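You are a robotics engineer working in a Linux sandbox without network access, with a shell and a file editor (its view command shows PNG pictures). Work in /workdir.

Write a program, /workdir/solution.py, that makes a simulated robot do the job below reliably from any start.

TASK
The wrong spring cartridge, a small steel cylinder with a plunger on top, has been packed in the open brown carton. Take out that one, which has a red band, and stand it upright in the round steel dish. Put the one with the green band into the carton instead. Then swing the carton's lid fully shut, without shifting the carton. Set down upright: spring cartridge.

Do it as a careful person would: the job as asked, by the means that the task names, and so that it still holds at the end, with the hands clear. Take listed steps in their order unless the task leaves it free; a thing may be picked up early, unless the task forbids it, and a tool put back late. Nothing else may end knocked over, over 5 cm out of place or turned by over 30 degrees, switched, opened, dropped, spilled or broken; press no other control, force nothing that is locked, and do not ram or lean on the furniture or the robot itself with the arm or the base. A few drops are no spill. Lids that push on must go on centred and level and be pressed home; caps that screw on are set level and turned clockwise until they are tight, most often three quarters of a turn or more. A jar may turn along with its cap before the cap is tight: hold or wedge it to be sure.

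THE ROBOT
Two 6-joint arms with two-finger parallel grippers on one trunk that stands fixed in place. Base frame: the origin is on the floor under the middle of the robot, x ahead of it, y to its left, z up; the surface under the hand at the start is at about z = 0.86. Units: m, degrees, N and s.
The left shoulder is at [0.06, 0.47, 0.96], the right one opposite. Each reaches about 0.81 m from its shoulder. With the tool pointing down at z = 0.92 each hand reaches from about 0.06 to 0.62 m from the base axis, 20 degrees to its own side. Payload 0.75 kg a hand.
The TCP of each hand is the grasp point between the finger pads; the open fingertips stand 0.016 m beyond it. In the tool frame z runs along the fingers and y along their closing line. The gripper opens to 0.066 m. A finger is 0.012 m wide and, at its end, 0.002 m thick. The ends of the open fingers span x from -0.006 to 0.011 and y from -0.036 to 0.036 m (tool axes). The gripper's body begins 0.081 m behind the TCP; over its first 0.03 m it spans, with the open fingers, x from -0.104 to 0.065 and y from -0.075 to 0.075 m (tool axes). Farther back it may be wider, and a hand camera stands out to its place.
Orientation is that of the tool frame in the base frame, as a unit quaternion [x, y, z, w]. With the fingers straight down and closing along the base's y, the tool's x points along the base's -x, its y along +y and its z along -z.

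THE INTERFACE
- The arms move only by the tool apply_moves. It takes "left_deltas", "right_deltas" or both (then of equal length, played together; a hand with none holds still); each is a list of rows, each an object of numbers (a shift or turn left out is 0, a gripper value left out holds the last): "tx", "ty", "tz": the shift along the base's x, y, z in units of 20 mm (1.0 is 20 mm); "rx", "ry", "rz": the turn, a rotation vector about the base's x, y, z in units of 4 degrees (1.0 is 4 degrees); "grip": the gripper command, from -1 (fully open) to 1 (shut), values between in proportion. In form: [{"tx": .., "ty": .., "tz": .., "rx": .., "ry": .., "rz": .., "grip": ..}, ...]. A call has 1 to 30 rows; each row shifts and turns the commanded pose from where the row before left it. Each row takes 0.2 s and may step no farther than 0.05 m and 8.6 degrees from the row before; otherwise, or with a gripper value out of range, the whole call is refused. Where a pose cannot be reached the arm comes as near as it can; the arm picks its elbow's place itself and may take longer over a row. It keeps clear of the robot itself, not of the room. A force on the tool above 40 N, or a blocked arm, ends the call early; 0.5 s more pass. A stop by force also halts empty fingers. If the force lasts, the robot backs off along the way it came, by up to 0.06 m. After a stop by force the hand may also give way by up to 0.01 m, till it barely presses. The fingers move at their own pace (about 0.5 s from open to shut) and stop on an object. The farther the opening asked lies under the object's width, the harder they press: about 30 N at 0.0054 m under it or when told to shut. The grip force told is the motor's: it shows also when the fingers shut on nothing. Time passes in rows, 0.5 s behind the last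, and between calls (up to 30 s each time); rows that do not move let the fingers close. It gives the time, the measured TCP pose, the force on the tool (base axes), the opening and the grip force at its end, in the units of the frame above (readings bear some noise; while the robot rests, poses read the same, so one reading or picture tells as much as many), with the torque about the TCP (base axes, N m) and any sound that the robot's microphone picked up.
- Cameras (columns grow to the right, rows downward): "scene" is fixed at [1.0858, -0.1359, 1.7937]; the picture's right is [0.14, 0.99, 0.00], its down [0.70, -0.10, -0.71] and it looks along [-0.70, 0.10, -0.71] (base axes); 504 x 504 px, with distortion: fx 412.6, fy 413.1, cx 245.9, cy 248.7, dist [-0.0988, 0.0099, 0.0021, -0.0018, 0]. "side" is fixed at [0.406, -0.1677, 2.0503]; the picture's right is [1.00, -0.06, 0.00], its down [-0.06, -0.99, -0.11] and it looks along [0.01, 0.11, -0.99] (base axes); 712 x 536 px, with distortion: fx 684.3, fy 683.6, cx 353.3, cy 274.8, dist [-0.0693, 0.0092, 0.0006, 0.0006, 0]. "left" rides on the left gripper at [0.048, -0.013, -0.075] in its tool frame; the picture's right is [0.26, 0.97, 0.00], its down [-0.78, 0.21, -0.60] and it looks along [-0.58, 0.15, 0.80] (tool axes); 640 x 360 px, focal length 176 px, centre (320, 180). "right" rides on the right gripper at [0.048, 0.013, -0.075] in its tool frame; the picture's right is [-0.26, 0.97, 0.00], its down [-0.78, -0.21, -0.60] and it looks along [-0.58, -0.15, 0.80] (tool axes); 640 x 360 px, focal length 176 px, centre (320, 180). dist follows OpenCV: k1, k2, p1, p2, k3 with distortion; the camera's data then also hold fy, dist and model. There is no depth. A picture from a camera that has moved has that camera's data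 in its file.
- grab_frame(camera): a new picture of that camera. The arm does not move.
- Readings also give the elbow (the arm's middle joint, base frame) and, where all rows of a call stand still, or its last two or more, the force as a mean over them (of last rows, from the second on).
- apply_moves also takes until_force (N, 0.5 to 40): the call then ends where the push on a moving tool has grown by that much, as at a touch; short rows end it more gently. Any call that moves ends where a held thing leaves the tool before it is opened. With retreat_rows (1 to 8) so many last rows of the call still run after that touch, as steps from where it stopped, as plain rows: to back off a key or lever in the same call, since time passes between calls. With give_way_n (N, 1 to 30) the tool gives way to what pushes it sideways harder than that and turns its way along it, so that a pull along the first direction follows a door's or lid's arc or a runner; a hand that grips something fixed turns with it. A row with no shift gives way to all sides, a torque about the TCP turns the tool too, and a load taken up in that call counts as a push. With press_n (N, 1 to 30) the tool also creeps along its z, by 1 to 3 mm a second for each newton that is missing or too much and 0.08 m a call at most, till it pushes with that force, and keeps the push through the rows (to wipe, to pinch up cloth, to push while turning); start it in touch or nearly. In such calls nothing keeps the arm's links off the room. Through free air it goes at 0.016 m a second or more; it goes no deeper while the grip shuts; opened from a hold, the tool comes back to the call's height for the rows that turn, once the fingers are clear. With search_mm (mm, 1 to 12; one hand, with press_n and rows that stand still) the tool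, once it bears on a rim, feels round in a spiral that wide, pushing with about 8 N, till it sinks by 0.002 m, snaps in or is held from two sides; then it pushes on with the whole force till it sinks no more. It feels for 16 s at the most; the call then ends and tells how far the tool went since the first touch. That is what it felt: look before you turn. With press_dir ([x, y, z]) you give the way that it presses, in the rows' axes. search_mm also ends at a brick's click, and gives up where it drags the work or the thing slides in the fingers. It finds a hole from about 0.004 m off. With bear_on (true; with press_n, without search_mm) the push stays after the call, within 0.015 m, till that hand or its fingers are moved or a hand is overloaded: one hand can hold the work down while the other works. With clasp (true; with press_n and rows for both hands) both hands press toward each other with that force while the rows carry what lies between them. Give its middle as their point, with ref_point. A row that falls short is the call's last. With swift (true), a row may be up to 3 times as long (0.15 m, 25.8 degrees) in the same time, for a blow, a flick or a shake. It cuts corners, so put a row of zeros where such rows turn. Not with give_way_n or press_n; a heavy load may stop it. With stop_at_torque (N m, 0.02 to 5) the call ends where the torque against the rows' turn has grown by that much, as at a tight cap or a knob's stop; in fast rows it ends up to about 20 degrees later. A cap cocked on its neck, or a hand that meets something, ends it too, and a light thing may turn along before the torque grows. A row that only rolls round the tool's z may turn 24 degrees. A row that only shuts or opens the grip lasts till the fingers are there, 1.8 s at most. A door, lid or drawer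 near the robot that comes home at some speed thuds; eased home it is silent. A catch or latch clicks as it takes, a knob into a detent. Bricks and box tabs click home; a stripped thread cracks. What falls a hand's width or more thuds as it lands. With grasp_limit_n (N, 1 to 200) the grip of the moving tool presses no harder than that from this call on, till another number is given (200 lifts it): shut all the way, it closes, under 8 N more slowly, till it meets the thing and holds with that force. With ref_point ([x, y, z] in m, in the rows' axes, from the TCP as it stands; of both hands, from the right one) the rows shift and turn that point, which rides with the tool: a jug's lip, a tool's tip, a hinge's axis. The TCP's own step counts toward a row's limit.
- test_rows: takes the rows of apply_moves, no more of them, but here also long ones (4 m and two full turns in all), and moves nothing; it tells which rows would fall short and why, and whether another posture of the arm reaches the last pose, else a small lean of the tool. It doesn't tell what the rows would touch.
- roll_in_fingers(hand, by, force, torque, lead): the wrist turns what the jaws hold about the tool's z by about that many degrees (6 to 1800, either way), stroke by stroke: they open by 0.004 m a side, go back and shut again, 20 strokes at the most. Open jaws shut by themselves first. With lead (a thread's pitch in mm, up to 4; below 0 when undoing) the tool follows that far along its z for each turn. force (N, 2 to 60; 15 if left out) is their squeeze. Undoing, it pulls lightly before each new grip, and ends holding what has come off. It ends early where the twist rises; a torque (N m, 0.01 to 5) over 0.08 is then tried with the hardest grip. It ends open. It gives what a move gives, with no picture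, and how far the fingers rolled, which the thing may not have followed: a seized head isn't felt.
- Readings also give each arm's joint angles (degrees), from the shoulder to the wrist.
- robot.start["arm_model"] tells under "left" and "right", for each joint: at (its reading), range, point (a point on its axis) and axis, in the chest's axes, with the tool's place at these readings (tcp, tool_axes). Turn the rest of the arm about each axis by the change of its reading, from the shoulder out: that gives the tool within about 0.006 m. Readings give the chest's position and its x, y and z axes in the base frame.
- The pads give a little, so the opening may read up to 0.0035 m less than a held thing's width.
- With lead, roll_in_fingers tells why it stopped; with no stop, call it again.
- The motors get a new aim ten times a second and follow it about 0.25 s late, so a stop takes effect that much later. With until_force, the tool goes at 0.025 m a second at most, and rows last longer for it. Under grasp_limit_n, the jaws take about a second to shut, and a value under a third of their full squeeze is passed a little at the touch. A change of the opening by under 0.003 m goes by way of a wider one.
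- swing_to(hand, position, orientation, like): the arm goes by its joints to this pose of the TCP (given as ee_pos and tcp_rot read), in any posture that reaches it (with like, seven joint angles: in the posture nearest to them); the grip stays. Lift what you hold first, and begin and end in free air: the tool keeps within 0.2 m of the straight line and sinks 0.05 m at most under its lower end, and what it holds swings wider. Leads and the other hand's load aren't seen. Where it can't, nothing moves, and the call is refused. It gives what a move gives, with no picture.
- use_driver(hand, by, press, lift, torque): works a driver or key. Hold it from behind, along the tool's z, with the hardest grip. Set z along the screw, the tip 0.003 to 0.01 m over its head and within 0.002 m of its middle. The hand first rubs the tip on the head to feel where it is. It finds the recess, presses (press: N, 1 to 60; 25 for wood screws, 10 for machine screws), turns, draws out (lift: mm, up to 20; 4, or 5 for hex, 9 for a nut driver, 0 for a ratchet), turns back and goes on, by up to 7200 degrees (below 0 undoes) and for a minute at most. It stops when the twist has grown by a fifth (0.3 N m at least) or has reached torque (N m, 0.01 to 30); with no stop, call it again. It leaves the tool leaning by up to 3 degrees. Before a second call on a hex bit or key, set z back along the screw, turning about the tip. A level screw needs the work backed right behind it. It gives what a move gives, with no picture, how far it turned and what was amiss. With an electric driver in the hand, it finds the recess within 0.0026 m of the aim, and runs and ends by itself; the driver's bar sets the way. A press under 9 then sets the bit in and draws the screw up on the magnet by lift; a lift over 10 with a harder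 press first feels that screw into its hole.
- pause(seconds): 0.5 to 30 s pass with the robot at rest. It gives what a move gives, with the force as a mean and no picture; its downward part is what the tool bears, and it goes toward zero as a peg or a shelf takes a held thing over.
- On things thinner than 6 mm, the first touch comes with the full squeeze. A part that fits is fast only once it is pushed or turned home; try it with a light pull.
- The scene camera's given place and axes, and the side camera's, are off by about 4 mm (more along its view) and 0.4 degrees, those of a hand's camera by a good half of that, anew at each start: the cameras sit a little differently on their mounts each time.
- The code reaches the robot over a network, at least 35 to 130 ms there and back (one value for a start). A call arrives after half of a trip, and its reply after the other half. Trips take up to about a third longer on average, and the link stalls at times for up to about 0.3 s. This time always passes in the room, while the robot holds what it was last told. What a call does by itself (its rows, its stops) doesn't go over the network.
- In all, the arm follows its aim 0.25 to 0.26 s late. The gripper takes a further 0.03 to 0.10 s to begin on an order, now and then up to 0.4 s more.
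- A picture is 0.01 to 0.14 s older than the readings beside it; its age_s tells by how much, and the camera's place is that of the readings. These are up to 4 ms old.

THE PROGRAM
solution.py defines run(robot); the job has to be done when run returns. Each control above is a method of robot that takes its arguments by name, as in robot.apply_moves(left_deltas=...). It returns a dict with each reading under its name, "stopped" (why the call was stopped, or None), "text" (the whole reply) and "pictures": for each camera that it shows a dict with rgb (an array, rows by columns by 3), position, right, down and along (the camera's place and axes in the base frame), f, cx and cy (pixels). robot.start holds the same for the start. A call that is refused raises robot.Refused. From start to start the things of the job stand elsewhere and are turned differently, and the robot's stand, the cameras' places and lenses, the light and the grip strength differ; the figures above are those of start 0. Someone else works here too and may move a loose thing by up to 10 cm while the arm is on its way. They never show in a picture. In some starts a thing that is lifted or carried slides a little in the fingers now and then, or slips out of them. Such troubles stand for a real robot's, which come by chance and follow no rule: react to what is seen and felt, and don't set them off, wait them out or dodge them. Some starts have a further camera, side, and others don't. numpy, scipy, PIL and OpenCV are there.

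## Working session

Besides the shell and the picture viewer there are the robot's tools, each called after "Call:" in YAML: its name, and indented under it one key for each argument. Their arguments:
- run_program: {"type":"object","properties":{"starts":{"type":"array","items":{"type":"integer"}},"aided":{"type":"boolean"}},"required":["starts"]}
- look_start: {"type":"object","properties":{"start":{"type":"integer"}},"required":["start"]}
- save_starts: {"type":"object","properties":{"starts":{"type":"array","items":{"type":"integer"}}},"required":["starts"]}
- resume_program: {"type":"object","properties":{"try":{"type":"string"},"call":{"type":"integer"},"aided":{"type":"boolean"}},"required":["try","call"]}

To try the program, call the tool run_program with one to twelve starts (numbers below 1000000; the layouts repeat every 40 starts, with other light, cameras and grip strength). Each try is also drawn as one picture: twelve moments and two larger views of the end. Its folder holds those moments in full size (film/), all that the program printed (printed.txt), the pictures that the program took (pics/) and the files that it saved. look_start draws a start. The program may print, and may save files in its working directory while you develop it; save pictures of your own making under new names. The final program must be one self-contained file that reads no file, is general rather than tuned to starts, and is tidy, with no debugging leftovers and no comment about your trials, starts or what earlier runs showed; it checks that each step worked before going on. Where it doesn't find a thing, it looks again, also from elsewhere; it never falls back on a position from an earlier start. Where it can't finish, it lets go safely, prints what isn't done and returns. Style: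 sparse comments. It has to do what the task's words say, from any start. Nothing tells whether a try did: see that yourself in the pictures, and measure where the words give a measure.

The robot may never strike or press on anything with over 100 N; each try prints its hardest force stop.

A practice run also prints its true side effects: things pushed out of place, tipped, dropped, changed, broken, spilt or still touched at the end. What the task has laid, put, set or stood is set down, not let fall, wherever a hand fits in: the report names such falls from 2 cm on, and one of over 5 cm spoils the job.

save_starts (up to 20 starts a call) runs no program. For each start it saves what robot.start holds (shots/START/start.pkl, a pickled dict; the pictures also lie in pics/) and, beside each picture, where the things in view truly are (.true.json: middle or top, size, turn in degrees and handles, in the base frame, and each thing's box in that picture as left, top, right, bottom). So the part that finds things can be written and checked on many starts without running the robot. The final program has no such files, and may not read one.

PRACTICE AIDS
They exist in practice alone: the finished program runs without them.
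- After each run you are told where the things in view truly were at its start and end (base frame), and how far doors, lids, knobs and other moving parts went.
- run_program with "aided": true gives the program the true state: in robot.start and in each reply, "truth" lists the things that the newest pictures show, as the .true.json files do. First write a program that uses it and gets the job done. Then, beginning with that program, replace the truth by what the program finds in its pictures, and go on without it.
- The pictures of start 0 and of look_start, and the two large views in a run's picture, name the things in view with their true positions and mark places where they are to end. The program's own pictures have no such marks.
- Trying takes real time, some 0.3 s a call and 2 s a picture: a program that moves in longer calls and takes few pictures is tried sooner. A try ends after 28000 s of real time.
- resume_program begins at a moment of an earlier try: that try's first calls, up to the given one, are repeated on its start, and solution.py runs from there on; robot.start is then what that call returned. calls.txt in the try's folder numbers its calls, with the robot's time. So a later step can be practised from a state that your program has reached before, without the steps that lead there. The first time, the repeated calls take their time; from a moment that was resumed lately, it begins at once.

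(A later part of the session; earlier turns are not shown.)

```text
truly, parts that move: carton lid turns from 0 (shut) to 175 (open) degrees: 110.1 at the start, 110.1 to 110.6 on the way, 110.6 at the end; cartridge plunger slides from 0 (shut) to 9 (open) mm: -0 at the start, -0 to -0 on the way, -0 at the end; gauge zero key slides from 0 (shut) to 2 (open) mm: -0 at the start, -0 to -0 on the way, -0 at the end; carton tuck flap turns from -4 (shut) to 35 (open) degrees: -4 at the start, -4 to -4 on the way, -4 at the end; gauge spindle slides from 0 (shut) to 30 (open) mm: -0 at the start, -0 to -0 on the way, -0 at the end; lifting lever turns from 0 (shut) to 30 (open) degrees: 0 at the start, 0 to 0 on the way, 0 at the end; tester power switch turns from -35 (shut) to 35 (open) degrees: -35 at the start, -35 to -35 on the way, -35 at the end; bagged adjusting bolt top turns from 0 (shut) to 70 (open) degrees: 0.3 at the start, 0.3 to 0.3 on the way, 0.3 at the end
Trying again: the cartridge slipped out of the fingers.
Trying again: stopped in row 2 (right hand): the held thing left the tool; the commanded pose is now the measured one.
Trying again: the cartridge is out of sight.
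Trying again: the fingers missed the cartridge.
Trying again: the dish is not where it was.
Trying again: the dish is not where it was.
Trying again: the dish is not where it was.
Trying again: the dish is not where it was.
Trying again: the dish is not where it was.
Trying again: the dish is not where it was.
Trying again: the dish is not where it was.
Trying again: the dish is not where it was.
Trying again: the dish is not where it was.
Trying again: the dish is not where it was.
Trying again: the dish is not where it was.
Trying again: the dish is not where it was.
Trying again: the dish is not where it was.
Trying again: the dish is not where it was.
Trying again: the dish is not where it was.
Trying again: the dish is not where it was.
Not done: stand the red cartridge in the dish; stand the green cartridge in the carton; check that the red one still stands in the dish; shut the lid.

start 71: the program ran to its end; ended at 262 s after 163 calls; force stops 0; side effects: none; picture: runs/020_start71/film.png
truly, at the start (base frame, m): spring cartridge middle [0.45, -0.049, 0.876], turned -90.0 degrees; dish top [0.458, -0.261, 0.874], turned 17.0 degrees; spring cartridge middle [0.329, -0.248, 0.873], turned -11.0 degrees; parts carton middle [0.45, -0.05, 0.916], turned 0.0 degrees; carton lid middle [0.45, 0.061, 1.054], turned to 110.1 degrees (shut 0.0, open 175.0); cartridge plunger middle [0.329, -0.248, 0.892], slid to -0.0 (shut 0.0, open 0.009); tare key middle [0.52, 0.446, 0.888], slid to -0.0 (shut 0.0, open 0.002); sample key middle [0.52, 0.42, 0.888], slid to -0.0 (shut 0.0, open 0.002); gauge zero key middle [0.579, 0.285, 0.985], slid to -0.0 (shut 0.0, open 0.002); gauge spindle middle [0.589, 0.285, 0.998], slid to -0.0 (shut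 0.0, open 0.03); tester power switch middle [0.528, 0.62, 0.895], turned to -35.0 degrees (shut -35.0, open 35.0); steel parts dish middle [0.458, -0.261, 0.881], turned 17.0 degrees; lifting lever middle [0.579, 0.221, 1.044], turned to 0.0 degrees (shut 0.0, open 30.0); counting scale middle [0.61, 0.47, 0.886], turned -90.0 degrees; carton tuck flap middle [0.45, 0.077, 1.128], turned to -4.0 degrees (shut -4.0, open 35.0); bagged timing belt middle [0.62, -0.43, 0.865], turned 16.0 degrees
truly, at the end (base frame, m): spring cartridge middle [0.454, -0.26, 0.887], turned -90.0 degrees; dish top [0.458, -0.261, 0.874], turned 17.0 degrees; spring cartridge middle [0.45, -0.048, 0.876], turned -138.0 degrees; parts carton middle [0.45, -0.05, 0.916], turned 0.0 degrees; carton lid middle [0.45, -0.051, 0.972], turned to -0.0 degrees (shut 0.0, open 175.0); tare key middle [0.52, 0.446, 0.888], slid to -0.0 (shut 0.0, open 0.002); sample key middle [0.52, 0.42, 0.888], slid to -0.0 (shut 0.0, open 0.002); cartridge plunger middle [0.454, -0.26, 0.906], slid to -0.0 (shut 0.0, open 0.009); gauge zero key middle [0.579, 0.285, 0.985], slid to -0.0 (shut 0.0, open 0.002); gauge spindle middle [0.589, 0.285, 0.998], slid to -0.0 (shut 0.0, open 0.03); tester power switch middle [0.528, 0.62, 0.895], turned to -35.0 degrees (shut -35.0, open 35.0); steel parts dish middle [0.458, -0.261, 0.881], turned 17.0 degrees; lifting lever middle [0.579, 0.221, 1.044], turned to 0.0 degrees (shut 0.0, open 30.0); counting scale middle [0.61, 0.47, 0.886], turned -90.0 degrees; carton tuck flap middle [0.45, -0.126, 0.962], turned to -0.6 degrees (shut -4.0, open 35.0); bagged timing belt middle [0.62, -0.43, 0.865], turned 16.0 degrees
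truly, parts that move: carton lid turns from 0 (shut) to 175 (open) degrees: 110.1 at the start, -0 to 110.2 on the way, -0 at the end; cartridge plunger slides from 0 (shut) to 9 (open) mm: -0 at the start, -0 to -0 on the way, -0 at the end; tare key slides from 0 (shut) to 2 (open) mm: -0 at the start, -0 to -0 on the way, -0 at the end; sample key slides from 0 (shut) to 2 (open) mm: -0 at the start, -0 to -0 on the way, -0 at the end; gauge zero key slides from 0 (shut) to 2 (open) mm: -0 at the start, -0 to -0 on the way, -0 at the end; gauge spindle slides from 0 (shut) to 30 (open) mm: -0 at the start, -0 to -0 on the way, -0 at the end; tester power switch turns from -35 (shut) to 35 (open) degrees: -35 at the start, -35 to -35 on the way, -35 at the end; lifting lever turns from 0 (shut) to 30 (open) degrees: 0 at the start, 0 to 0 on the way, 0 at the end
Done.

start 73: the program ran to its end; ended at 272 s after 170 calls; force stops 0; side effects: none; picture: runs/020_start73/film.png
truly, at the start (base frame, m): spring cartridge middle [0.45, -0.049, 0.876], turned -90.0 degrees; dish top [0.47, -0.25, 0.874], turned -90.0 degrees; spring cartridge middle [0.31, -0.314, 0.873], turned -33.0 degrees; parts carton middle [0.45, -0.05, 0.916], turned 0.0 degrees; carton lid middle [0.45, 0.061, 1.054], turned to 110.1 degrees (shut 0.0, open 175.0); cartridge plunger middle [0.31, -0.314, 0.892], slid to -0.0 (shut 0.0, open 0.009); tare key middle [0.52, 0.446, 0.888], slid to -0.0 (shut 0.0, open 0.002); sample key middle [0.52, 0.42, 0.888], slid to -0.0 (shut 0.0, open 0.002); gauge spindle middle [0.589, 0.285, 0.998], slid to -0.0 (shut 0.0, open 0.03); tester power switch middle [0.528, 0.62, 0.895], turned to -35.0 degrees (shut -35.0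, open 35.0); lifting lever middle [0.579, 0.221, 1.044], turned to 0.0 degrees (shut 0.0, open 30.0); steel parts dish middle [0.47, -0.25, 0.881], turned -90.0 degrees; counting scale middle [0.61, 0.47, 0.886], turned -90.0 degrees; carton tuck flap middle [0.45, 0.077, 1.128], turned to -4.0 degrees (shut -4.0, open 35.0); bagged timing belt middle [0.62, -0.43, 0.865], turned 16.0 degrees; height gauge middle [0.615, 0.285, 0.967], turned -90.0 degrees
truly, at the end (base frame, m): spring cartridge middle [0.472, -0.249, 0.887], turned -90.0 degrees; dish top [0.47, -0.25, 0.874], turned -90.0 degrees; spring cartridge middle [0.447, -0.049, 0.876], turned -177.0 degrees; parts carton middle [0.45, -0.05, 0.916], turned 0.0 degrees; carton lid middle [0.45, -0.051, 0.972], turned to -0.0 degrees (shut 0.0, open 175.0); tare key middle [0.52, 0.446, 0.888], slid to -0.0 (shut 0.0, open 0.002); sample key middle [0.52, 0.42, 0.888], slid to -0.0 (shut 0.0, open 0.002); cartridge plunger middle [0.472, -0.249, 0.906], slid to -0.0 (shut 0.0, open 0.009); gauge spindle middle [0.589, 0.285, 0.998], slid to -0.0 (shut 0.0, open 0.03); tester power switch middle [0.528, 0.62, 0.895], turned to -35.0 degrees (shut -35.0, open 35.0); lifting lever middle [0.579, 0.221, 1.044], turned to 0.0 degrees (shut 0.0, open 30.0); steel parts dish middle [0.47, -0.25, 0.881], turned -90.0 degrees; counting scale middle [0.61, 0.47, 0.886], turned -90.0 degrees; carton tuck flap middle [0.45, -0.126, 0.962], turned to -0.6 degrees (shut -4.0, open 35.0); bagged timing belt middle [0.62, -0.43, 0.865], turned 16.0 degrees; height gauge middle [0.615, 0.285, 0.967], turned -90.0 degrees
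truly, parts that move: carton lid turns from 0 (shut) to 175 (open) degrees: 110.1 at the start, -0 to 110.2 on the way, -0 at the end; cartridge plunger slides from 0 (shut) to 9 (open) mm: -0 at the start, -0 to -0 on the way, -0 at the end; tare key slides from 0 (shut) to 2 (open) mm: -0 at the start, -0 to -0 on the way, -0 at the end; sample key slides from 0 (shut) to 2 (open) mm: -0 at the start, -0 to -0 on the way, -0 at the end; gauge spindle slides from 0 (shut) to 30 (open) mm: -0 at the start, -0 to -0 on the way, -0 at the end; tester power switch turns from -35 (shut) to 35 (open) degrees: -35 at the start, -35 to -35 on the way, -35 at the end; lifting lever turns from 0 (shut) to 30 (open) degrees: 0 at the start, 0 to 0 on the way, 0 at the end; carton tuck flap turns from -4 (shut) to 35 (open) degrees: -4 at the start, -4 to 0.6 on the way, -0.6 at the end
Trying again: the cartridge is out of sight.
Done.

start 74: the program ran to its end; ended at 303 s after 184 calls; force stops 0; side effects: none; picture: runs/020_start74/film.png
truly, at the start (base frame, m): spring cartridge middle [0.45, -0.049, 0.876], turned -90.0 degrees; dish top [0.47, -0.25, 0.874], turned -90.0 degrees; spring cartridge middle [0.342, -0.29, 0.873], turned 103.0 degrees; parts carton middle [0.45, -0.05, 0.916], turned 0.0 degrees; carton lid middle [0.45, 0.061, 1.054], turned to 110.1 degrees (shut 0.0, open 175.0); cartridge plunger middle [0.342, -0.29, 0.892], slid to -0.0 (shut 0.0, open 0.009); tare key middle [0.52, 0.446, 0.888], slid to -0.0 (shut 0.0, open 0.002); sample key middle [0.52, 0.42, 0.888], slid to -0.0 (shut 0.0, open 0.002); tester power switch middle [0.528, 0.62, 0.895], turned to -35.0 degrees (shut -35.0, open 35.0); gauge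 spindle middle [0.589, 0.285, 0.998], slid to -0.0 (shut 0.0, open 0.03); lifting lever middle [0.579, 0.221, 1.044], turned to 0.0 degrees (shut 0.0, open 30.0); steel parts dish middle [0.47, -0.25, 0.881], turned -90.0 degrees; counting scale middle [0.61, 0.47, 0.886], turned -90.0 degrees; carton tuck flap middle [0.45, 0.077, 1.128], turned to -4.0 degrees (shut -4.0, open 35.0); bagged timing belt middle [0.62, -0.43, 0.865], turned 16.0 degrees; height gauge middle [0.615, 0.285, 0.967], turned -90.0 degrees
truly, at the end (base frame, m): spring cartridge middle [0.461, -0.238, 0.887], turned -85.0 degrees; dish top [0.47, -0.25, 0.874], turned -90.0 degrees; spring cartridge middle [0.442, -0.053, 0.876], turned -41.0 degrees; parts carton middle [0.45, -0.05, 0.916], turned 0.0 degrees; carton lid middle [0.45, -0.051, 0.972], turned to -0.0 degrees (shut 0.0, open 175.0); tare key middle [0.52, 0.446, 0.888], slid to -0.0 (shut 0.0, open 0.002); sample key middle [0.52, 0.42, 0.888], slid to -0.0 (shut 0.0, open 0.002); cartridge plunger middle [0.461, -0.238, 0.906], slid to -0.0 (shut 0.0, open 0.009); tester power switch middle [0.528, 0.62, 0.895], turned to -35.0 degrees (shut -35.0, open 35.0); gauge spindle middle [0.589, 0.285, 0.998], slid to -0.0 (shut 0.0, open 0.03); lifting lever middle [0.579, 0.221, 1.044], turned to 0.0 degrees (shut 0.0, open 30.0); steel parts dish middle [0.47, -0.25, 0.881], turned -90.0 degrees; counting scale middle [0.61, 0.47, 0.886], turned -90.0 degrees; carton tuck flap middle [0.45, -0.126, 0.962], turned to -0.6 degrees (shut -4.0, open 35.0); bagged timing belt middle [0.62, -0.43, 0.865], turned 16.0 degrees; height gauge middle [0.615, 0.285, 0.967], turned -90.0 degrees
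truly, parts that move: carton lid turns from 0 (shut) to 175 (open) degrees: 110.1 at the start, -0 to 110.2 on the way, -0 at the end; cartridge plunger slides from 0 (shut) to 9 (open) mm: -0 at the start, -0 to -0 on the way, -0 at the end; tare key slides from 0 (shut) to 2 (open) mm: -0 at the start, -0 to -0 on the way, -0 at the end; sample key slides from 0 (shut) to 2 (open) mm: -0 at the start, -0 to -0 on the way, -0 at the end; tester power switch turns from -35 (shut) to 35 (open) degrees: -35 at the start, -35 to -35 on the way, -35 at the end; gauge spindle slides from 0 (shut) to 30 (open) mm: -0 at the start, -0 to -0 on the way, -0 at the end; lifting lever turns from 0 (shut) to 30 (open) degrees: 0 at the start, 0 to 0 on the way, 0 at the end; carton tuck flap turns from -4 (shut) to 35 (open) degrees: -4 at the start, -4 to -0.3 on the way, -0.6 at the end
Trying again: the cartridge is out of sight.
Done.

start 75: the program ran to its end; ended at 316 s after 213 calls; force stops 0; side effects: none; picture: runs/020_start75/film.png
truly, at the start (base frame, m): spring cartridge middle [0.5, -0.049, 0.876], turned -90.0 degrees; dish top [0.416, -0.318, 0.874], turned -173.0 degrees; spring cartridge middle [0.361, -0.201, 0.873], turned 73.0 degrees; parts carton middle [0.5, -0.05, 0.916], turned 0.0 degrees; carton lid middle [0.5, 0.061, 1.054], turned to 110.1 degrees (shut 0.0, open 175.0); steel parts dish middle [0.416, -0.318, 0.881], turned -173.0 degrees; tare key middle [0.57, 0.446, 0.888], slid to -0.0 (shut 0.0, open 0.002); sample key middle [0.57, 0.42, 0.888], slid to -0.0 (shut 0.0, open 0.002); cartridge plunger middle [0.361, -0.201, 0.892], slid to -0.0 (shut 0.0, open 0.009); tester power switch middle [0.578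, 0.62, 0.895], turned to -35.0 degrees (shut -35.0, open 35.0); gauge zero key middle [0.629, 0.285, 0.985], slid to -0.0 (shut 0.0, open 0.002); gauge spindle middle [0.639, 0.285, 0.998], slid to -0.0 (shut 0.0, open 0.03); lifting lever middle [0.629, 0.221, 1.044], turned to 0.0 degrees (shut 0.0, open 30.0); carton tuck flap middle [0.5, 0.077, 1.128], turned to -4.0 degrees (shut -4.0, open 35.0)
truly, at the end (base frame, m): spring cartridge middle [0.417, -0.316, 0.887], turned -112.0 degrees; dish top [0.416, -0.318, 0.874], turned -173.0 degrees; spring cartridge middle [0.504, -0.029, 0.876], turned 20.0 degrees; parts carton middle [0.5, -0.05, 0.916], turned 0.0 degrees; carton lid middle [0.5, -0.051, 0.972], turned to -0.0 degrees (shut 0.0, open 175.0); cartridge plunger middle [0.417, -0.316, 0.906], slid to -0.0 (shut 0.0, open 0.009); steel parts dish middle [0.416, -0.318, 0.881], turned -173.0 degrees; tare key middle [0.57, 0.446, 0.888], slid to -0.0 (shut 0.0, open 0.002); sample key middle [0.57, 0.42, 0.888], slid to -0.0 (shut 0.0, open 0.002); tester power switch middle [0.578, 0.62, 0.895], turned to -35.0 degrees (shut -35.0, open 35.0); gauge zero key middle [0.629, 0.285, 0.985], slid to -0.0 (shut 0.0, open 0.002); gauge spindle middle [0.639, 0.285, 0.998], slid to -0.0 (shut 0.0, open 0.03); lifting lever middle [0.629, 0.221, 1.044], turned to 0.0 degrees (shut 0.0, open 30.0); carton tuck flap middle [0.5, -0.126, 0.962], turned to -0.6 degrees (shut -4.0, open 35.0); counting scale middle [0.66, 0.47, 0.886], turned -90.0 degrees
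truly, parts that move: carton lid turns from 0 (shut) to 175 (open) degrees: 110.1 at the start, -0 to 110.2 on the way, -0 at the end; tare key slides from 0 (shut) to 2 (open) mm: -0 at the start, -0 to -0 on the way, -0 at the end; sample key slides from 0 (shut) to 2 (open) mm: -0 at the start, -0 to -0 on the way, -0 at the end; cartridge plunger slides from 0 (shut) to 9 (open) mm: -0 at the start, -0 to -0 on the way, -0 at the end; tester power switch turns from -35 (shut) to 35 (open) degrees: -35 at the start, -35 to -35 on the way, -35 at the end; gauge zero key slides from 0 (shut) to 2 (open) mm: -0 at the start, -0 to -0 on the way, -0 at the end; gauge spindle slides from 0 (shut) to 30 (open) mm: -0 at the start, -0 to -0 on the way, -0 at the end; lifting lever turns from 0 (shut) to 30 (open) degrees: 0 at the start, 0 to 0 on the way, 0 at the end
Trying again: the cartridge slipped out of the fingers.
Done.

start 76: the program ran to its end; ended at 308 s after 202 calls; force stops 0; side effects: none; picture: runs/020_start76/film.png
truly, at the start (base frame, m): spring cartridge middle [0.5, -0.049, 0.876], turned -90.0 degrees; dish top [0.459, -0.359, 0.874], turned -108.0 degrees; spring cartridge middle [0.345, -0.212, 0.873], turned 136.0 degrees; parts carton middle [0.5, -0.05, 0.916], turned 0.0 degrees; carton lid middle [0.5, 0.061, 1.054], turned to 110.1 degrees (shut 0.0, open 175.0); steel parts dish middle [0.459, -0.359, 0.881], turned -108.0 degrees; cartridge plunger middle [0.345, -0.212, 0.892], slid to -0.0 (shut 0.0, open 0.009); tare key middle [0.57, 0.446, 0.888], slid to -0.0 (shut 0.0, open 0.002); sample key middle [0.57, 0.42, 0.888], slid to -0.0 (shut 0.0, open 0.002); tester power switch middle [0.578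, 0.62, 0.895], turned to -35.0 degrees (shut -35.0, open 35.0); gauge spindle middle [0.639, 0.285, 0.998], slid to -0.0 (shut 0.0, open 0.03); lifting lever middle [0.629, 0.221, 1.044], turned to 0.0 degrees (shut 0.0, open 30.0); carton tuck flap middle [0.5, 0.077, 1.128], turned to -4.0 degrees (shut -4.0, open 35.0)
truly, at the end (base frame, m): spring cartridge middle [0.459, -0.358, 0.887], turned -94.0 degrees; dish top [0.459, -0.359, 0.874], turned -107.0 degrees; spring cartridge middle [0.506, -0.034, 0.876], turned 154.0 degrees; parts carton middle [0.501, -0.051, 0.916], turned 0.0 degrees; carton lid middle [0.501, -0.052, 0.972], turned to -0.0 degrees (shut 0.0, open 175.0); cartridge plunger middle [0.459, -0.358, 0.906], slid to -0.0 (shut 0.0, open 0.009); steel parts dish middle [0.459, -0.359, 0.881], turned -107.0 degrees; tare key middle [0.57, 0.446, 0.888], slid to -0.0 (shut 0.0, open 0.002); sample key middle [0.57, 0.42, 0.888], slid to -0.0 (shut 0.0, open 0.002); tester power switch middle [0.578, 0.62, 0.895], turned to -35.0 degrees (shut -35.0, open 35.0); gauge spindle middle [0.639, 0.285, 0.998], slid to -0.0 (shut 0.0, open 0.03); lifting lever middle [0.629, 0.221, 1.044], turned to 0.0 degrees (shut 0.0, open 30.0); carton tuck flap middle [0.501, -0.127, 0.962], turned to -0.6 degrees (shut -4.0, open 35.0); counting scale middle [0.66, 0.47, 0.886], turned -90.0 degrees
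truly, parts that move: carton lid turns from 0 (shut) to 175 (open) degrees: 110.1 at the start, -0 to 110.7 on the way, -0 at the end; cartridge plunger slides from 0 (shut) to 9 (open) mm: -0 at the start, -0 to -0 on the way, -0 at the end; tare key slides from 0 (shut) to 2 (open) mm: -0 at the start, -0 to -0 on the way, -0 at the end; sample key slides from 0 (shut) to 2 (open) mm: -0 at the start, -0 to -0 on the way, -0 at the end; tester power switch turns from -35 (shut) to 35 (open) degrees: -35 at the start, -35 to -35 on the way, -35 at the end; gauge spindle slides from 0 (shut) to 30 (open) mm: -0 at the start, -0 to -0 on the way, -0 at the end; lifting lever turns from 0 (shut) to 30 (open) degrees: 0 at the start, 0 to 0 on the way, 0 at the end; carton tuck flap turns from -4 (shut) to 35 (open) degrees: -4 at the start, -4 to 0.9 on the way, -0.6 at the end
Trying again: the cartridge slipped out of the fingers.
Done.

start 77: the program ran to its end; ended at 234 s after 149 calls; force stops 0; side effects: none; picture: runs/020_start77/film.png
truly, at the start (base frame, m): spring cartridge middle [0.45, -0.049, 0.876], turned -90.0 degrees; dish top [0.427, -0.342, 0.874], turned -115.0 degrees; spring cartridge middle [0.311, -0.19, 0.873], turned 84.0 degrees; parts carton middle [0.45, -0.05, 0.916], turned 0.0 degrees; carton lid middle [0.45, 0.061, 1.054], turned to 110.1 degrees (shut 0.0, open 175.0); steel parts dish middle [0.427, -0.342, 0.881], turned -115.0 degrees; tare key middle [0.52, 0.446, 0.888], slid to -0.0 (shut 0.0, open 0.002); sample key middle [0.52, 0.42, 0.888], slid to -0.0 (shut 0.0, open 0.002); gauge spindle middle [0.589, 0.285, 0.998], slid to -0.0 (shut 0.0, open 0.03); tester power switch middle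 [0.528, 0.62, 0.895], turned to -35.0 degrees (shut -35.0, open 35.0); cartridge plunger middle [0.311, -0.19, 0.892], slid to -0.0 (shut 0.0, open 0.009); lifting lever middle [0.579, 0.221, 1.044], turned to 0.0 degrees (shut 0.0, open 30.0); counting scale middle [0.61, 0.47, 0.886], turned -90.0 degrees; carton tuck flap middle [0.45, 0.077, 1.128], turned to -4.0 degrees (shut -4.0, open 35.0); bagged timing belt middle [0.62, -0.43, 0.865], turned 16.0 degrees; height gauge middle [0.615, 0.285, 0.967], turned -90.0 degrees
truly, at the end (base frame, m): spring cartridge middle [0.426, -0.341, 0.887], turned -94.0 degrees; dish top [0.427, -0.342, 0.874], turned -115.0 degrees; spring cartridge middle [0.449, -0.048, 0.876], turned -73.0 degrees; parts carton middle [0.45, -0.05, 0.916], turned 0.0 degrees; carton lid middle [0.45, -0.051, 0.972], turned to -0.0 degrees (shut 0.0, open 175.0); cartridge plunger middle [0.426, -0.341, 0.906], slid to -0.0 (shut 0.0, open 0.009); steel parts dish middle [0.427, -0.342, 0.881], turned -115.0 degrees; tare key middle [0.52, 0.446, 0.888], slid to -0.0 (shut 0.0, open 0.002); sample key middle [0.52, 0.42, 0.888], slid to -0.0 (shut 0.0, open 0.002); gauge spindle middle [0.589, 0.285, 0.998], slid to -0.0 (shut 0.0, open 0.03); tester power switch middle [0.528, 0.62, 0.895], turned to -35.0 degrees (shut -35.0, open 35.0); lifting lever middle [0.579, 0.221, 1.044], turned to 0.0 degrees (shut 0.0, open 30.0); counting scale middle [0.61, 0.47, 0.886], turned -90.0 degrees; carton tuck flap middle [0.45, -0.126, 0.962], turned to -0.6 degrees (shut -4.0, open 35.0); bagged timing belt middle [0.62, -0.43, 0.865], turned 16.0 degrees; height gauge middle [0.615, 0.285, 0.967], turned -90.0 degrees
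truly, parts that move: carton lid turns from 0 (shut) to 175 (open) degrees: 110.1 at the start, -0 to 110.2 on the way, -0 at the end; tare key slides from 0 (shut) to 2 (open) mm: -0 at the start, -0 to -0 on the way, -0 at the end; sample key slides from 0 (shut) to 2 (open) mm: -0 at the start, -0 to -0 on the way, -0 at the end; gauge spindle slides from 0 (shut) to 30 (open) mm: -0 at the start, -0 to -0 on the way, -0 at the end; tester power switch turns from -35 (shut) to 35 (open) degrees: -35 at the start, -35 to -35 on the way, -35 at the end; cartridge plunger slides from 0 (shut) to 9 (open) mm: -0 at the start, -0 to -0 on the way, -0 at the end; lifting lever turns from 0 (shut) to 30 (open) degrees: 0 at the start, 0 to 0 on the way, 0 at the end; carton tuck flap turns from -4 (shut) to 35 (open) degrees: -4 at the start, -4 to -0.2 on the way, -0.6 at the end
Done.

start 78: the program ran to its end; ended at 297 s after 187 calls; force stops 0; side effects: none; picture: runs/020_start78/film.png
truly, at the start (base frame, m): spring cartridge middle [0.45, -0.049, 0.876], turned -90.0 degrees; dish top [0.411, -0.292, 0.874], turned -58.0 degrees; spring cartridge middle [0.275, -0.193, 0.873], turned 174.0 degrees; parts carton middle [0.45, -0.05, 0.916], turned 0.0 degrees; carton lid middle [0.45, 0.061, 1.054], turned to 110.1 degrees (shut 0.0, open 175.0); tare key middle [0.52, 0.446, 0.888], slid to -0.0 (shut 0.0, open 0.002); sample key middle [0.52, 0.42, 0.888], slid to -0.0 (shut 0.0, open 0.002); steel parts dish middle [0.411, -0.292, 0.881], turned -58.0 degrees; gauge zero key middle [0.579, 0.285, 0.985], slid to -0.0 (shut 0.0, open 0.002); gauge spindle middle [0.589, 0.285, 0.998], slid to -0.0 (shut 0.0, open 0.03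); tester power switch middle [0.528, 0.62, 0.895], turned to -35.0 degrees (shut -35.0, open 35.0); cartridge plunger middle [0.275, -0.193, 0.892], slid to -0.0 (shut 0.0, open 0.009); lifting lever middle [0.579, 0.221, 1.044], turned to 0.0 degrees (shut 0.0, open 30.0); counting scale middle [0.61, 0.47, 0.886], turned -90.0 degrees; carton tuck flap middle [0.45, 0.077, 1.128], turned to -4.0 degrees (shut -4.0, open 35.0); bagged timing belt middle [0.62, -0.43, 0.865], turned 16.0 degrees
truly, at the end (base frame, m): spring cartridge middle [0.413, -0.292, 0.887], turned -90.0 degrees; dish top [0.411, -0.292, 0.874], turned -58.0 degrees; spring cartridge middle [0.45, -0.045, 0.876], turned -18.0 degrees; parts carton middle [0.45, -0.05, 0.916], turned 0.0 degrees; carton lid middle [0.45, -0.051, 0.972], turned to -0.0 degrees (shut 0.0, open 175.0); cartridge plunger middle [0.413, -0.292, 0.906], slid to -0.0 (shut 0.0, open 0.009); steel parts dish middle [0.411, -0.292, 0.881], turned -58.0 degrees; tare key middle [0.52, 0.446, 0.888], slid to -0.0 (shut 0.0, open 0.002); sample key middle [0.52, 0.42, 0.888], slid to -0.0 (shut 0.0, open 0.002); gauge zero key middle [0.579, 0.285, 0.985], slid to -0.0 (shut 0.0, open 0.002); gauge spindle middle [0.589, 0.285, 0.998], slid to -0.0 (shut 0.0, open 0.03); tester power switch middle [0.528, 0.62, 0.895], turned to -35.0 degrees (shut -35.0, open 35.0); lifting lever middle [0.579, 0.221, 1.044], turned to 0.0 degrees (shut 0.0, open 30.0); counting scale middle [0.61, 0.47, 0.886], turned -90.0 degrees; carton tuck flap middle [0.45, -0.126, 0.962], turned to -0.6 degrees (shut -4.0, open 35.0); bagged timing belt middle [0.62, -0.43, 0.865], turned 16.0 degrees
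truly, parts that move: carton lid turns from 0 (shut) to 175 (open) degrees: 110.1 at the start, -0 to 110.2 on the way, -0 at the end; tare key slides from 0 (shut) to 2 (open) mm: -0 at the start, -0 to -0 on the way, -0 at the end; sample key slides from 0 (shut) to 2 (open) mm: -0 at the start, -0 to -0 on the way, -0 at the end; gauge zero key slides from 0 (shut) to 2 (open) mm: -0 at the start, -0 to -0 on the way, -0 at the end; gauge spindle slides from 0 (shut) to 30 (open) mm: -0 at the start, -0 to -0 on the way, -0 at the end; tester power switch turns from -35 (shut) to 35 (open) degrees: -35 at the start, -35 to -35 on the way, -35 at the end; cartridge plunger slides from 0 (shut) to 9 (open) mm: -0 at the start, -0 to -0 on the way, -0 at the end; lifting lever turns from 0 (shut) to 30 (open) degrees: 0 at the start, 0 to 0 on the way, 0 at the end
Trying again: the cartridge slipped out of the fingers.
Done.

start 51: the program ran to its end; ended at 467 s after 280 calls; force stops 0; side effects: none; picture: runs/020_start51/film.png
truly, at the start (base frame, m): spring cartridge middle [0.5, -0.099, 0.876], turned -90.0 degrees; dish top [0.479, -0.383, 0.874], turned 11.0 degrees; spring cartridge middle [0.331, -0.333, 0.873], turned 38.0 degrees; parts carton middle [0.5, -0.1, 0.916], turned 0.0 degrees; carton lid middle [0.5, 0.011, 1.054], turned to 110.1 degrees (shut 0.0, open 175.0); cartridge plunger middle [0.331, -0.333, 0.892], slid to -0.0 (shut 0.0, open 0.009); steel parts dish middle [0.479, -0.383, 0.881], turned 11.0 degrees; tare key middle [0.57, 0.396, 0.888], slid to -0.0 (shut 0.0, open 0.002); sample key middle [0.57, 0.37, 0.888], slid to -0.0 (shut 0.0, open 0.002); tester power switch middle [0.578, 0.57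, 0.895], turned to -35.0 degrees (shut -35.0, open 35.0); gauge zero key middle [0.629, 0.235, 0.985], slid to -0.0 (shut 0.0, open 0.002); gauge spindle middle [0.639, 0.235, 0.998], slid to -0.0 (shut 0.0, open 0.03)
truly, at the end (base frame, m): spring cartridge middle [0.481, -0.383, 0.887], turned -135.0 degrees; dish top [0.479, -0.383, 0.874], turned 11.0 degrees; parts carton middle [0.499, -0.099, 0.916], turned 0.0 degrees; carton lid middle [0.499, -0.1, 0.972], turned to -0.0 degrees (shut 0.0, open 175.0); cartridge plunger middle [0.481, -0.383, 0.906], slid to -0.0 (shut 0.0, open 0.009); steel parts dish middle [0.479, -0.383, 0.881], turned 11.0 degrees; tare key middle [0.57, 0.396, 0.888], slid to -0.0 (shut 0.0, open 0.002); sample key middle [0.57, 0.37, 0.888], slid to -0.0 (shut 0.0, open 0.002); tester power switch middle [0.578, 0.57, 0.895], turned to -35.0 degrees (shut -35.0, open 35.0); gauge zero key middle [0.629, 0.235, 0.985], slid to -0.0 (shut 0.0, open 0.002); gauge spindle middle [0.639, 0.235, 0.998], slid to -0.0 (shut 0.0, open 0.03)
truly, parts that move: carton lid turns from 0 (shut) to 175 (open) degrees: 110.1 at the start, -0 to 110.2 on the way, -0 at the end; cartridge plunger slides from 0 (shut) to 9 (open) mm: -0 at the start, -0 to -0 on the way, -0 at the end; tare key slides from 0 (shut) to 2 (open) mm: -0 at the start, -0 to -0 on the way, -0 at the end; sample key slides from 0 (shut) to 2 (open) mm: -0 at the start, -0 to -0 on the way, -0 at the end; tester power switch turns from -35 (shut) to 35 (open) degrees: -35 at the start, -35 to -35 on the way, -35 at the end; gauge zero key slides from 0 (shut) to 2 (open) mm: -0 at the start, -0 to -0 on the way, -0 at the end; gauge spindle slides from 0 (shut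) to 30 (open) mm: -0 at the start, -0 to -0 on the way, -0 at the end; carton tuck flap turns from -4 (shut) to 35 (open) degrees: -4 at the start, -4 to 1 on the way, 1 at the end
Trying again: the cartridge is out of sight.
Trying again: the dish is not where it was.
Trying again: the carton looks otherwise than it should.
Trying again: the carton looks otherwise than it should.
Trying again: the carton looks otherwise than it should.
Trying again: the carton looks otherwise than it should.
Not done: shut the lid.
```

```bash
cd /workdir && ls && wc -l src/*.py && cat build.sh && cat br.py && cat mv.py && cat vw.py && cat ed.py
```

```text
__pycache__
br.py
build.sh
cam.py
common.py
crop.py
ed.py
geo.py
grip.py
head.py
mont.py
mv.py
o1
o2
old
pics
runs
shots
solution.py
src
start0
summ.py
t_5.py
t_all.py
t_b5.py
t_bare.py
t_blob.py
t_c.py
t_cal.py
t_ch.py
t_dish.py
t_f.py
t_feas.py
t_fg.py
t_fg2.py
t_fg3.py
t_fg4.py
t_fit.py
t_fr.py
t_glob.py
t_hand.py
t_lay.py
t_ld.py
t_m.py
t_map.py
t_map2.py
t_mc.py
t_mc2.py
t_plan.py
t_rt.py
t_show.py
t_z.py
t_z2.py
v
vw.py
z.py
   67 src/a_base.py
  150 src/b2_things.py
  146 src/b3_cart.py
  115 src/b_see.py
  181 src/c_plan.py
   97 src/d_arm.py
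  457 src/e_job.py
  139 src/x_debug.py
 1352 total
#!/bin/bash
cd /workdir; cat src/a_base.py src/b_see.py src/b2_things.py src/b3_cart.py src/c_plan.py src/d_arm.py src/e_job.py > solution.py
[ "$1" = final ] || cat src/x_debug.py >> solution.py
python -m py_compile solution.py
import sys,re,glob
# brief trace: python br.py RUN [from to]
r,_,s=sys.argv[1].partition('_');d=sorted(glob.glob(f'/workdir/runs/{int(r):03d}_start{s or "*"}'))[0];L=open(d+'/trace.txt').read().split('\n')
if len(sys.argv)>2:
    a,b=map(float,sys.argv[2:4])
    for l in L:
        try: t=float(l[:6])
        except: t=a
        if a<=t<=b: print(re.sub(r"'(parts|carton|dish|lid)': ",'',l)[:150])
else:
    o=[]
    for l in L:
        t=l[:6].strip().split('.')[0];x=l[7:].strip()
        if x.startswith('BEGIN'): x[6:12]!='survey' and o.append(f"{t}:{x[6:].split()[0]}")
        elif x.startswith('SAY'): o.append(f"{t}:<{x[4:].replace('Trying again: ','')[:50]}>")
        elif x.startswith('DROP'): o.append('DROP')
        elif x.startswith('lidseen'): o.append(x)
        elif x.startswith('drop ') and not any(y==x.split()[1] for y in o[-1:]): o.append(x.split()[1])
        elif x.startswith('!!'): o.append(f"{t}:!!"+('SLIP' if 'left the tool' in x else x[3:70]))
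        elif x.startswith('touch'): o.append(x)
        elif x.startswith('choose'): o.append(re.sub(r'np.int64|[(),]','',x))
        elif x.startswith('reach off') and int(x.split()[2])>7: o.append(f"{t}:off{x.split()[2]}")
        elif x.startswith('grip 0 ') and float(x.split()[2])>0.001: o.append('gap'+x.split()[2])
        elif x.startswith('DONE'): o.append(t+' '+re.sub(r"'(parts|carton|dish|lid)': ",'',x))
        elif 'Error' in l or 'Failed' in l or 'Refused' in l: o.append(l)
    print(d[14:],' '.join(o))
import sys,re
a,b=map(float,sys.argv[2:4])
for l in open(f'/workdir/runs/{sys.argv[1].replace("_","_start").zfill(len(sys.argv[1])+5+3-len(sys.argv[1].split("_")[0]))}/moves.txt'):
    if a<=float(l.split()[1])<=b:
        l=re.sub(r"'(parts|carton|dish|lid)': ",'',l.strip());l=re.sub(r'\[[^\[\]]*,[^\[\]]*,[^\[\]]*,[^\[\]]*,[^\[\]]*\]','',l) if len(sys.argv)<5 else l
        print(re.sub('stopped.*?{','STOP {',l).replace('None','').replace(',','')[:190])
from common import *
# python vw.py RUN cols scale idx...
def load(run):
    L=pickle.load(open(glob.glob('/workdir/runs/%03d_start%s'%(int(run.split('_')[0]),(run+'_*').split('_')[1]))[0]+'/log.pkl','rb'))
    for l in L: l['picture']['rgb']=cv2.imdecode(l['picture']['rgb'],1)
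    return L
if __name__=='__main__':
    L=load(sys.argv[1]);ims=[];k=float(sys.argv[3])
    for i in map(int,sys.argv[4:]):
        l=L[i];im=cv2.resize(((l['picture']['rgb'][...,::-1]/255)**0.75*255).astype(np.uint8),None,fx=k,fy=k,interpolation=cv2.INTER_CUBIC)
        for P in l['fits']:
            for p in P.reshape(-1,2)[::2]:
                if abs(p).max()<5000: cv2.circle(im,tuple(((p+0.5)*k-0.5).round().astype(int).tolist()),1,(0,255,255),-1)
        cv2.putText(im,f"{i%len(L)} t{l['t']:.0f}",(5,18),0,0.6,(0,0,255),2);ims.append(im)
    tile(ims,int(sys.argv[2]))
def sub(f,a,b,n=1):
    f='/workdir/src/'+f
    s=open(f).read();assert a in s,(f,a);open(f,'w').write(s.replace(a,b) if n==0 else s.replace(a,b,n))
def swap(f,a,b,new):
    f='/workdir/src/'+f
    s=open(f).read();i=s.index(a);j=s.index(b,i+1) if b else len(s);open(f,'w').write(s[:i]+new+s[j:])
```

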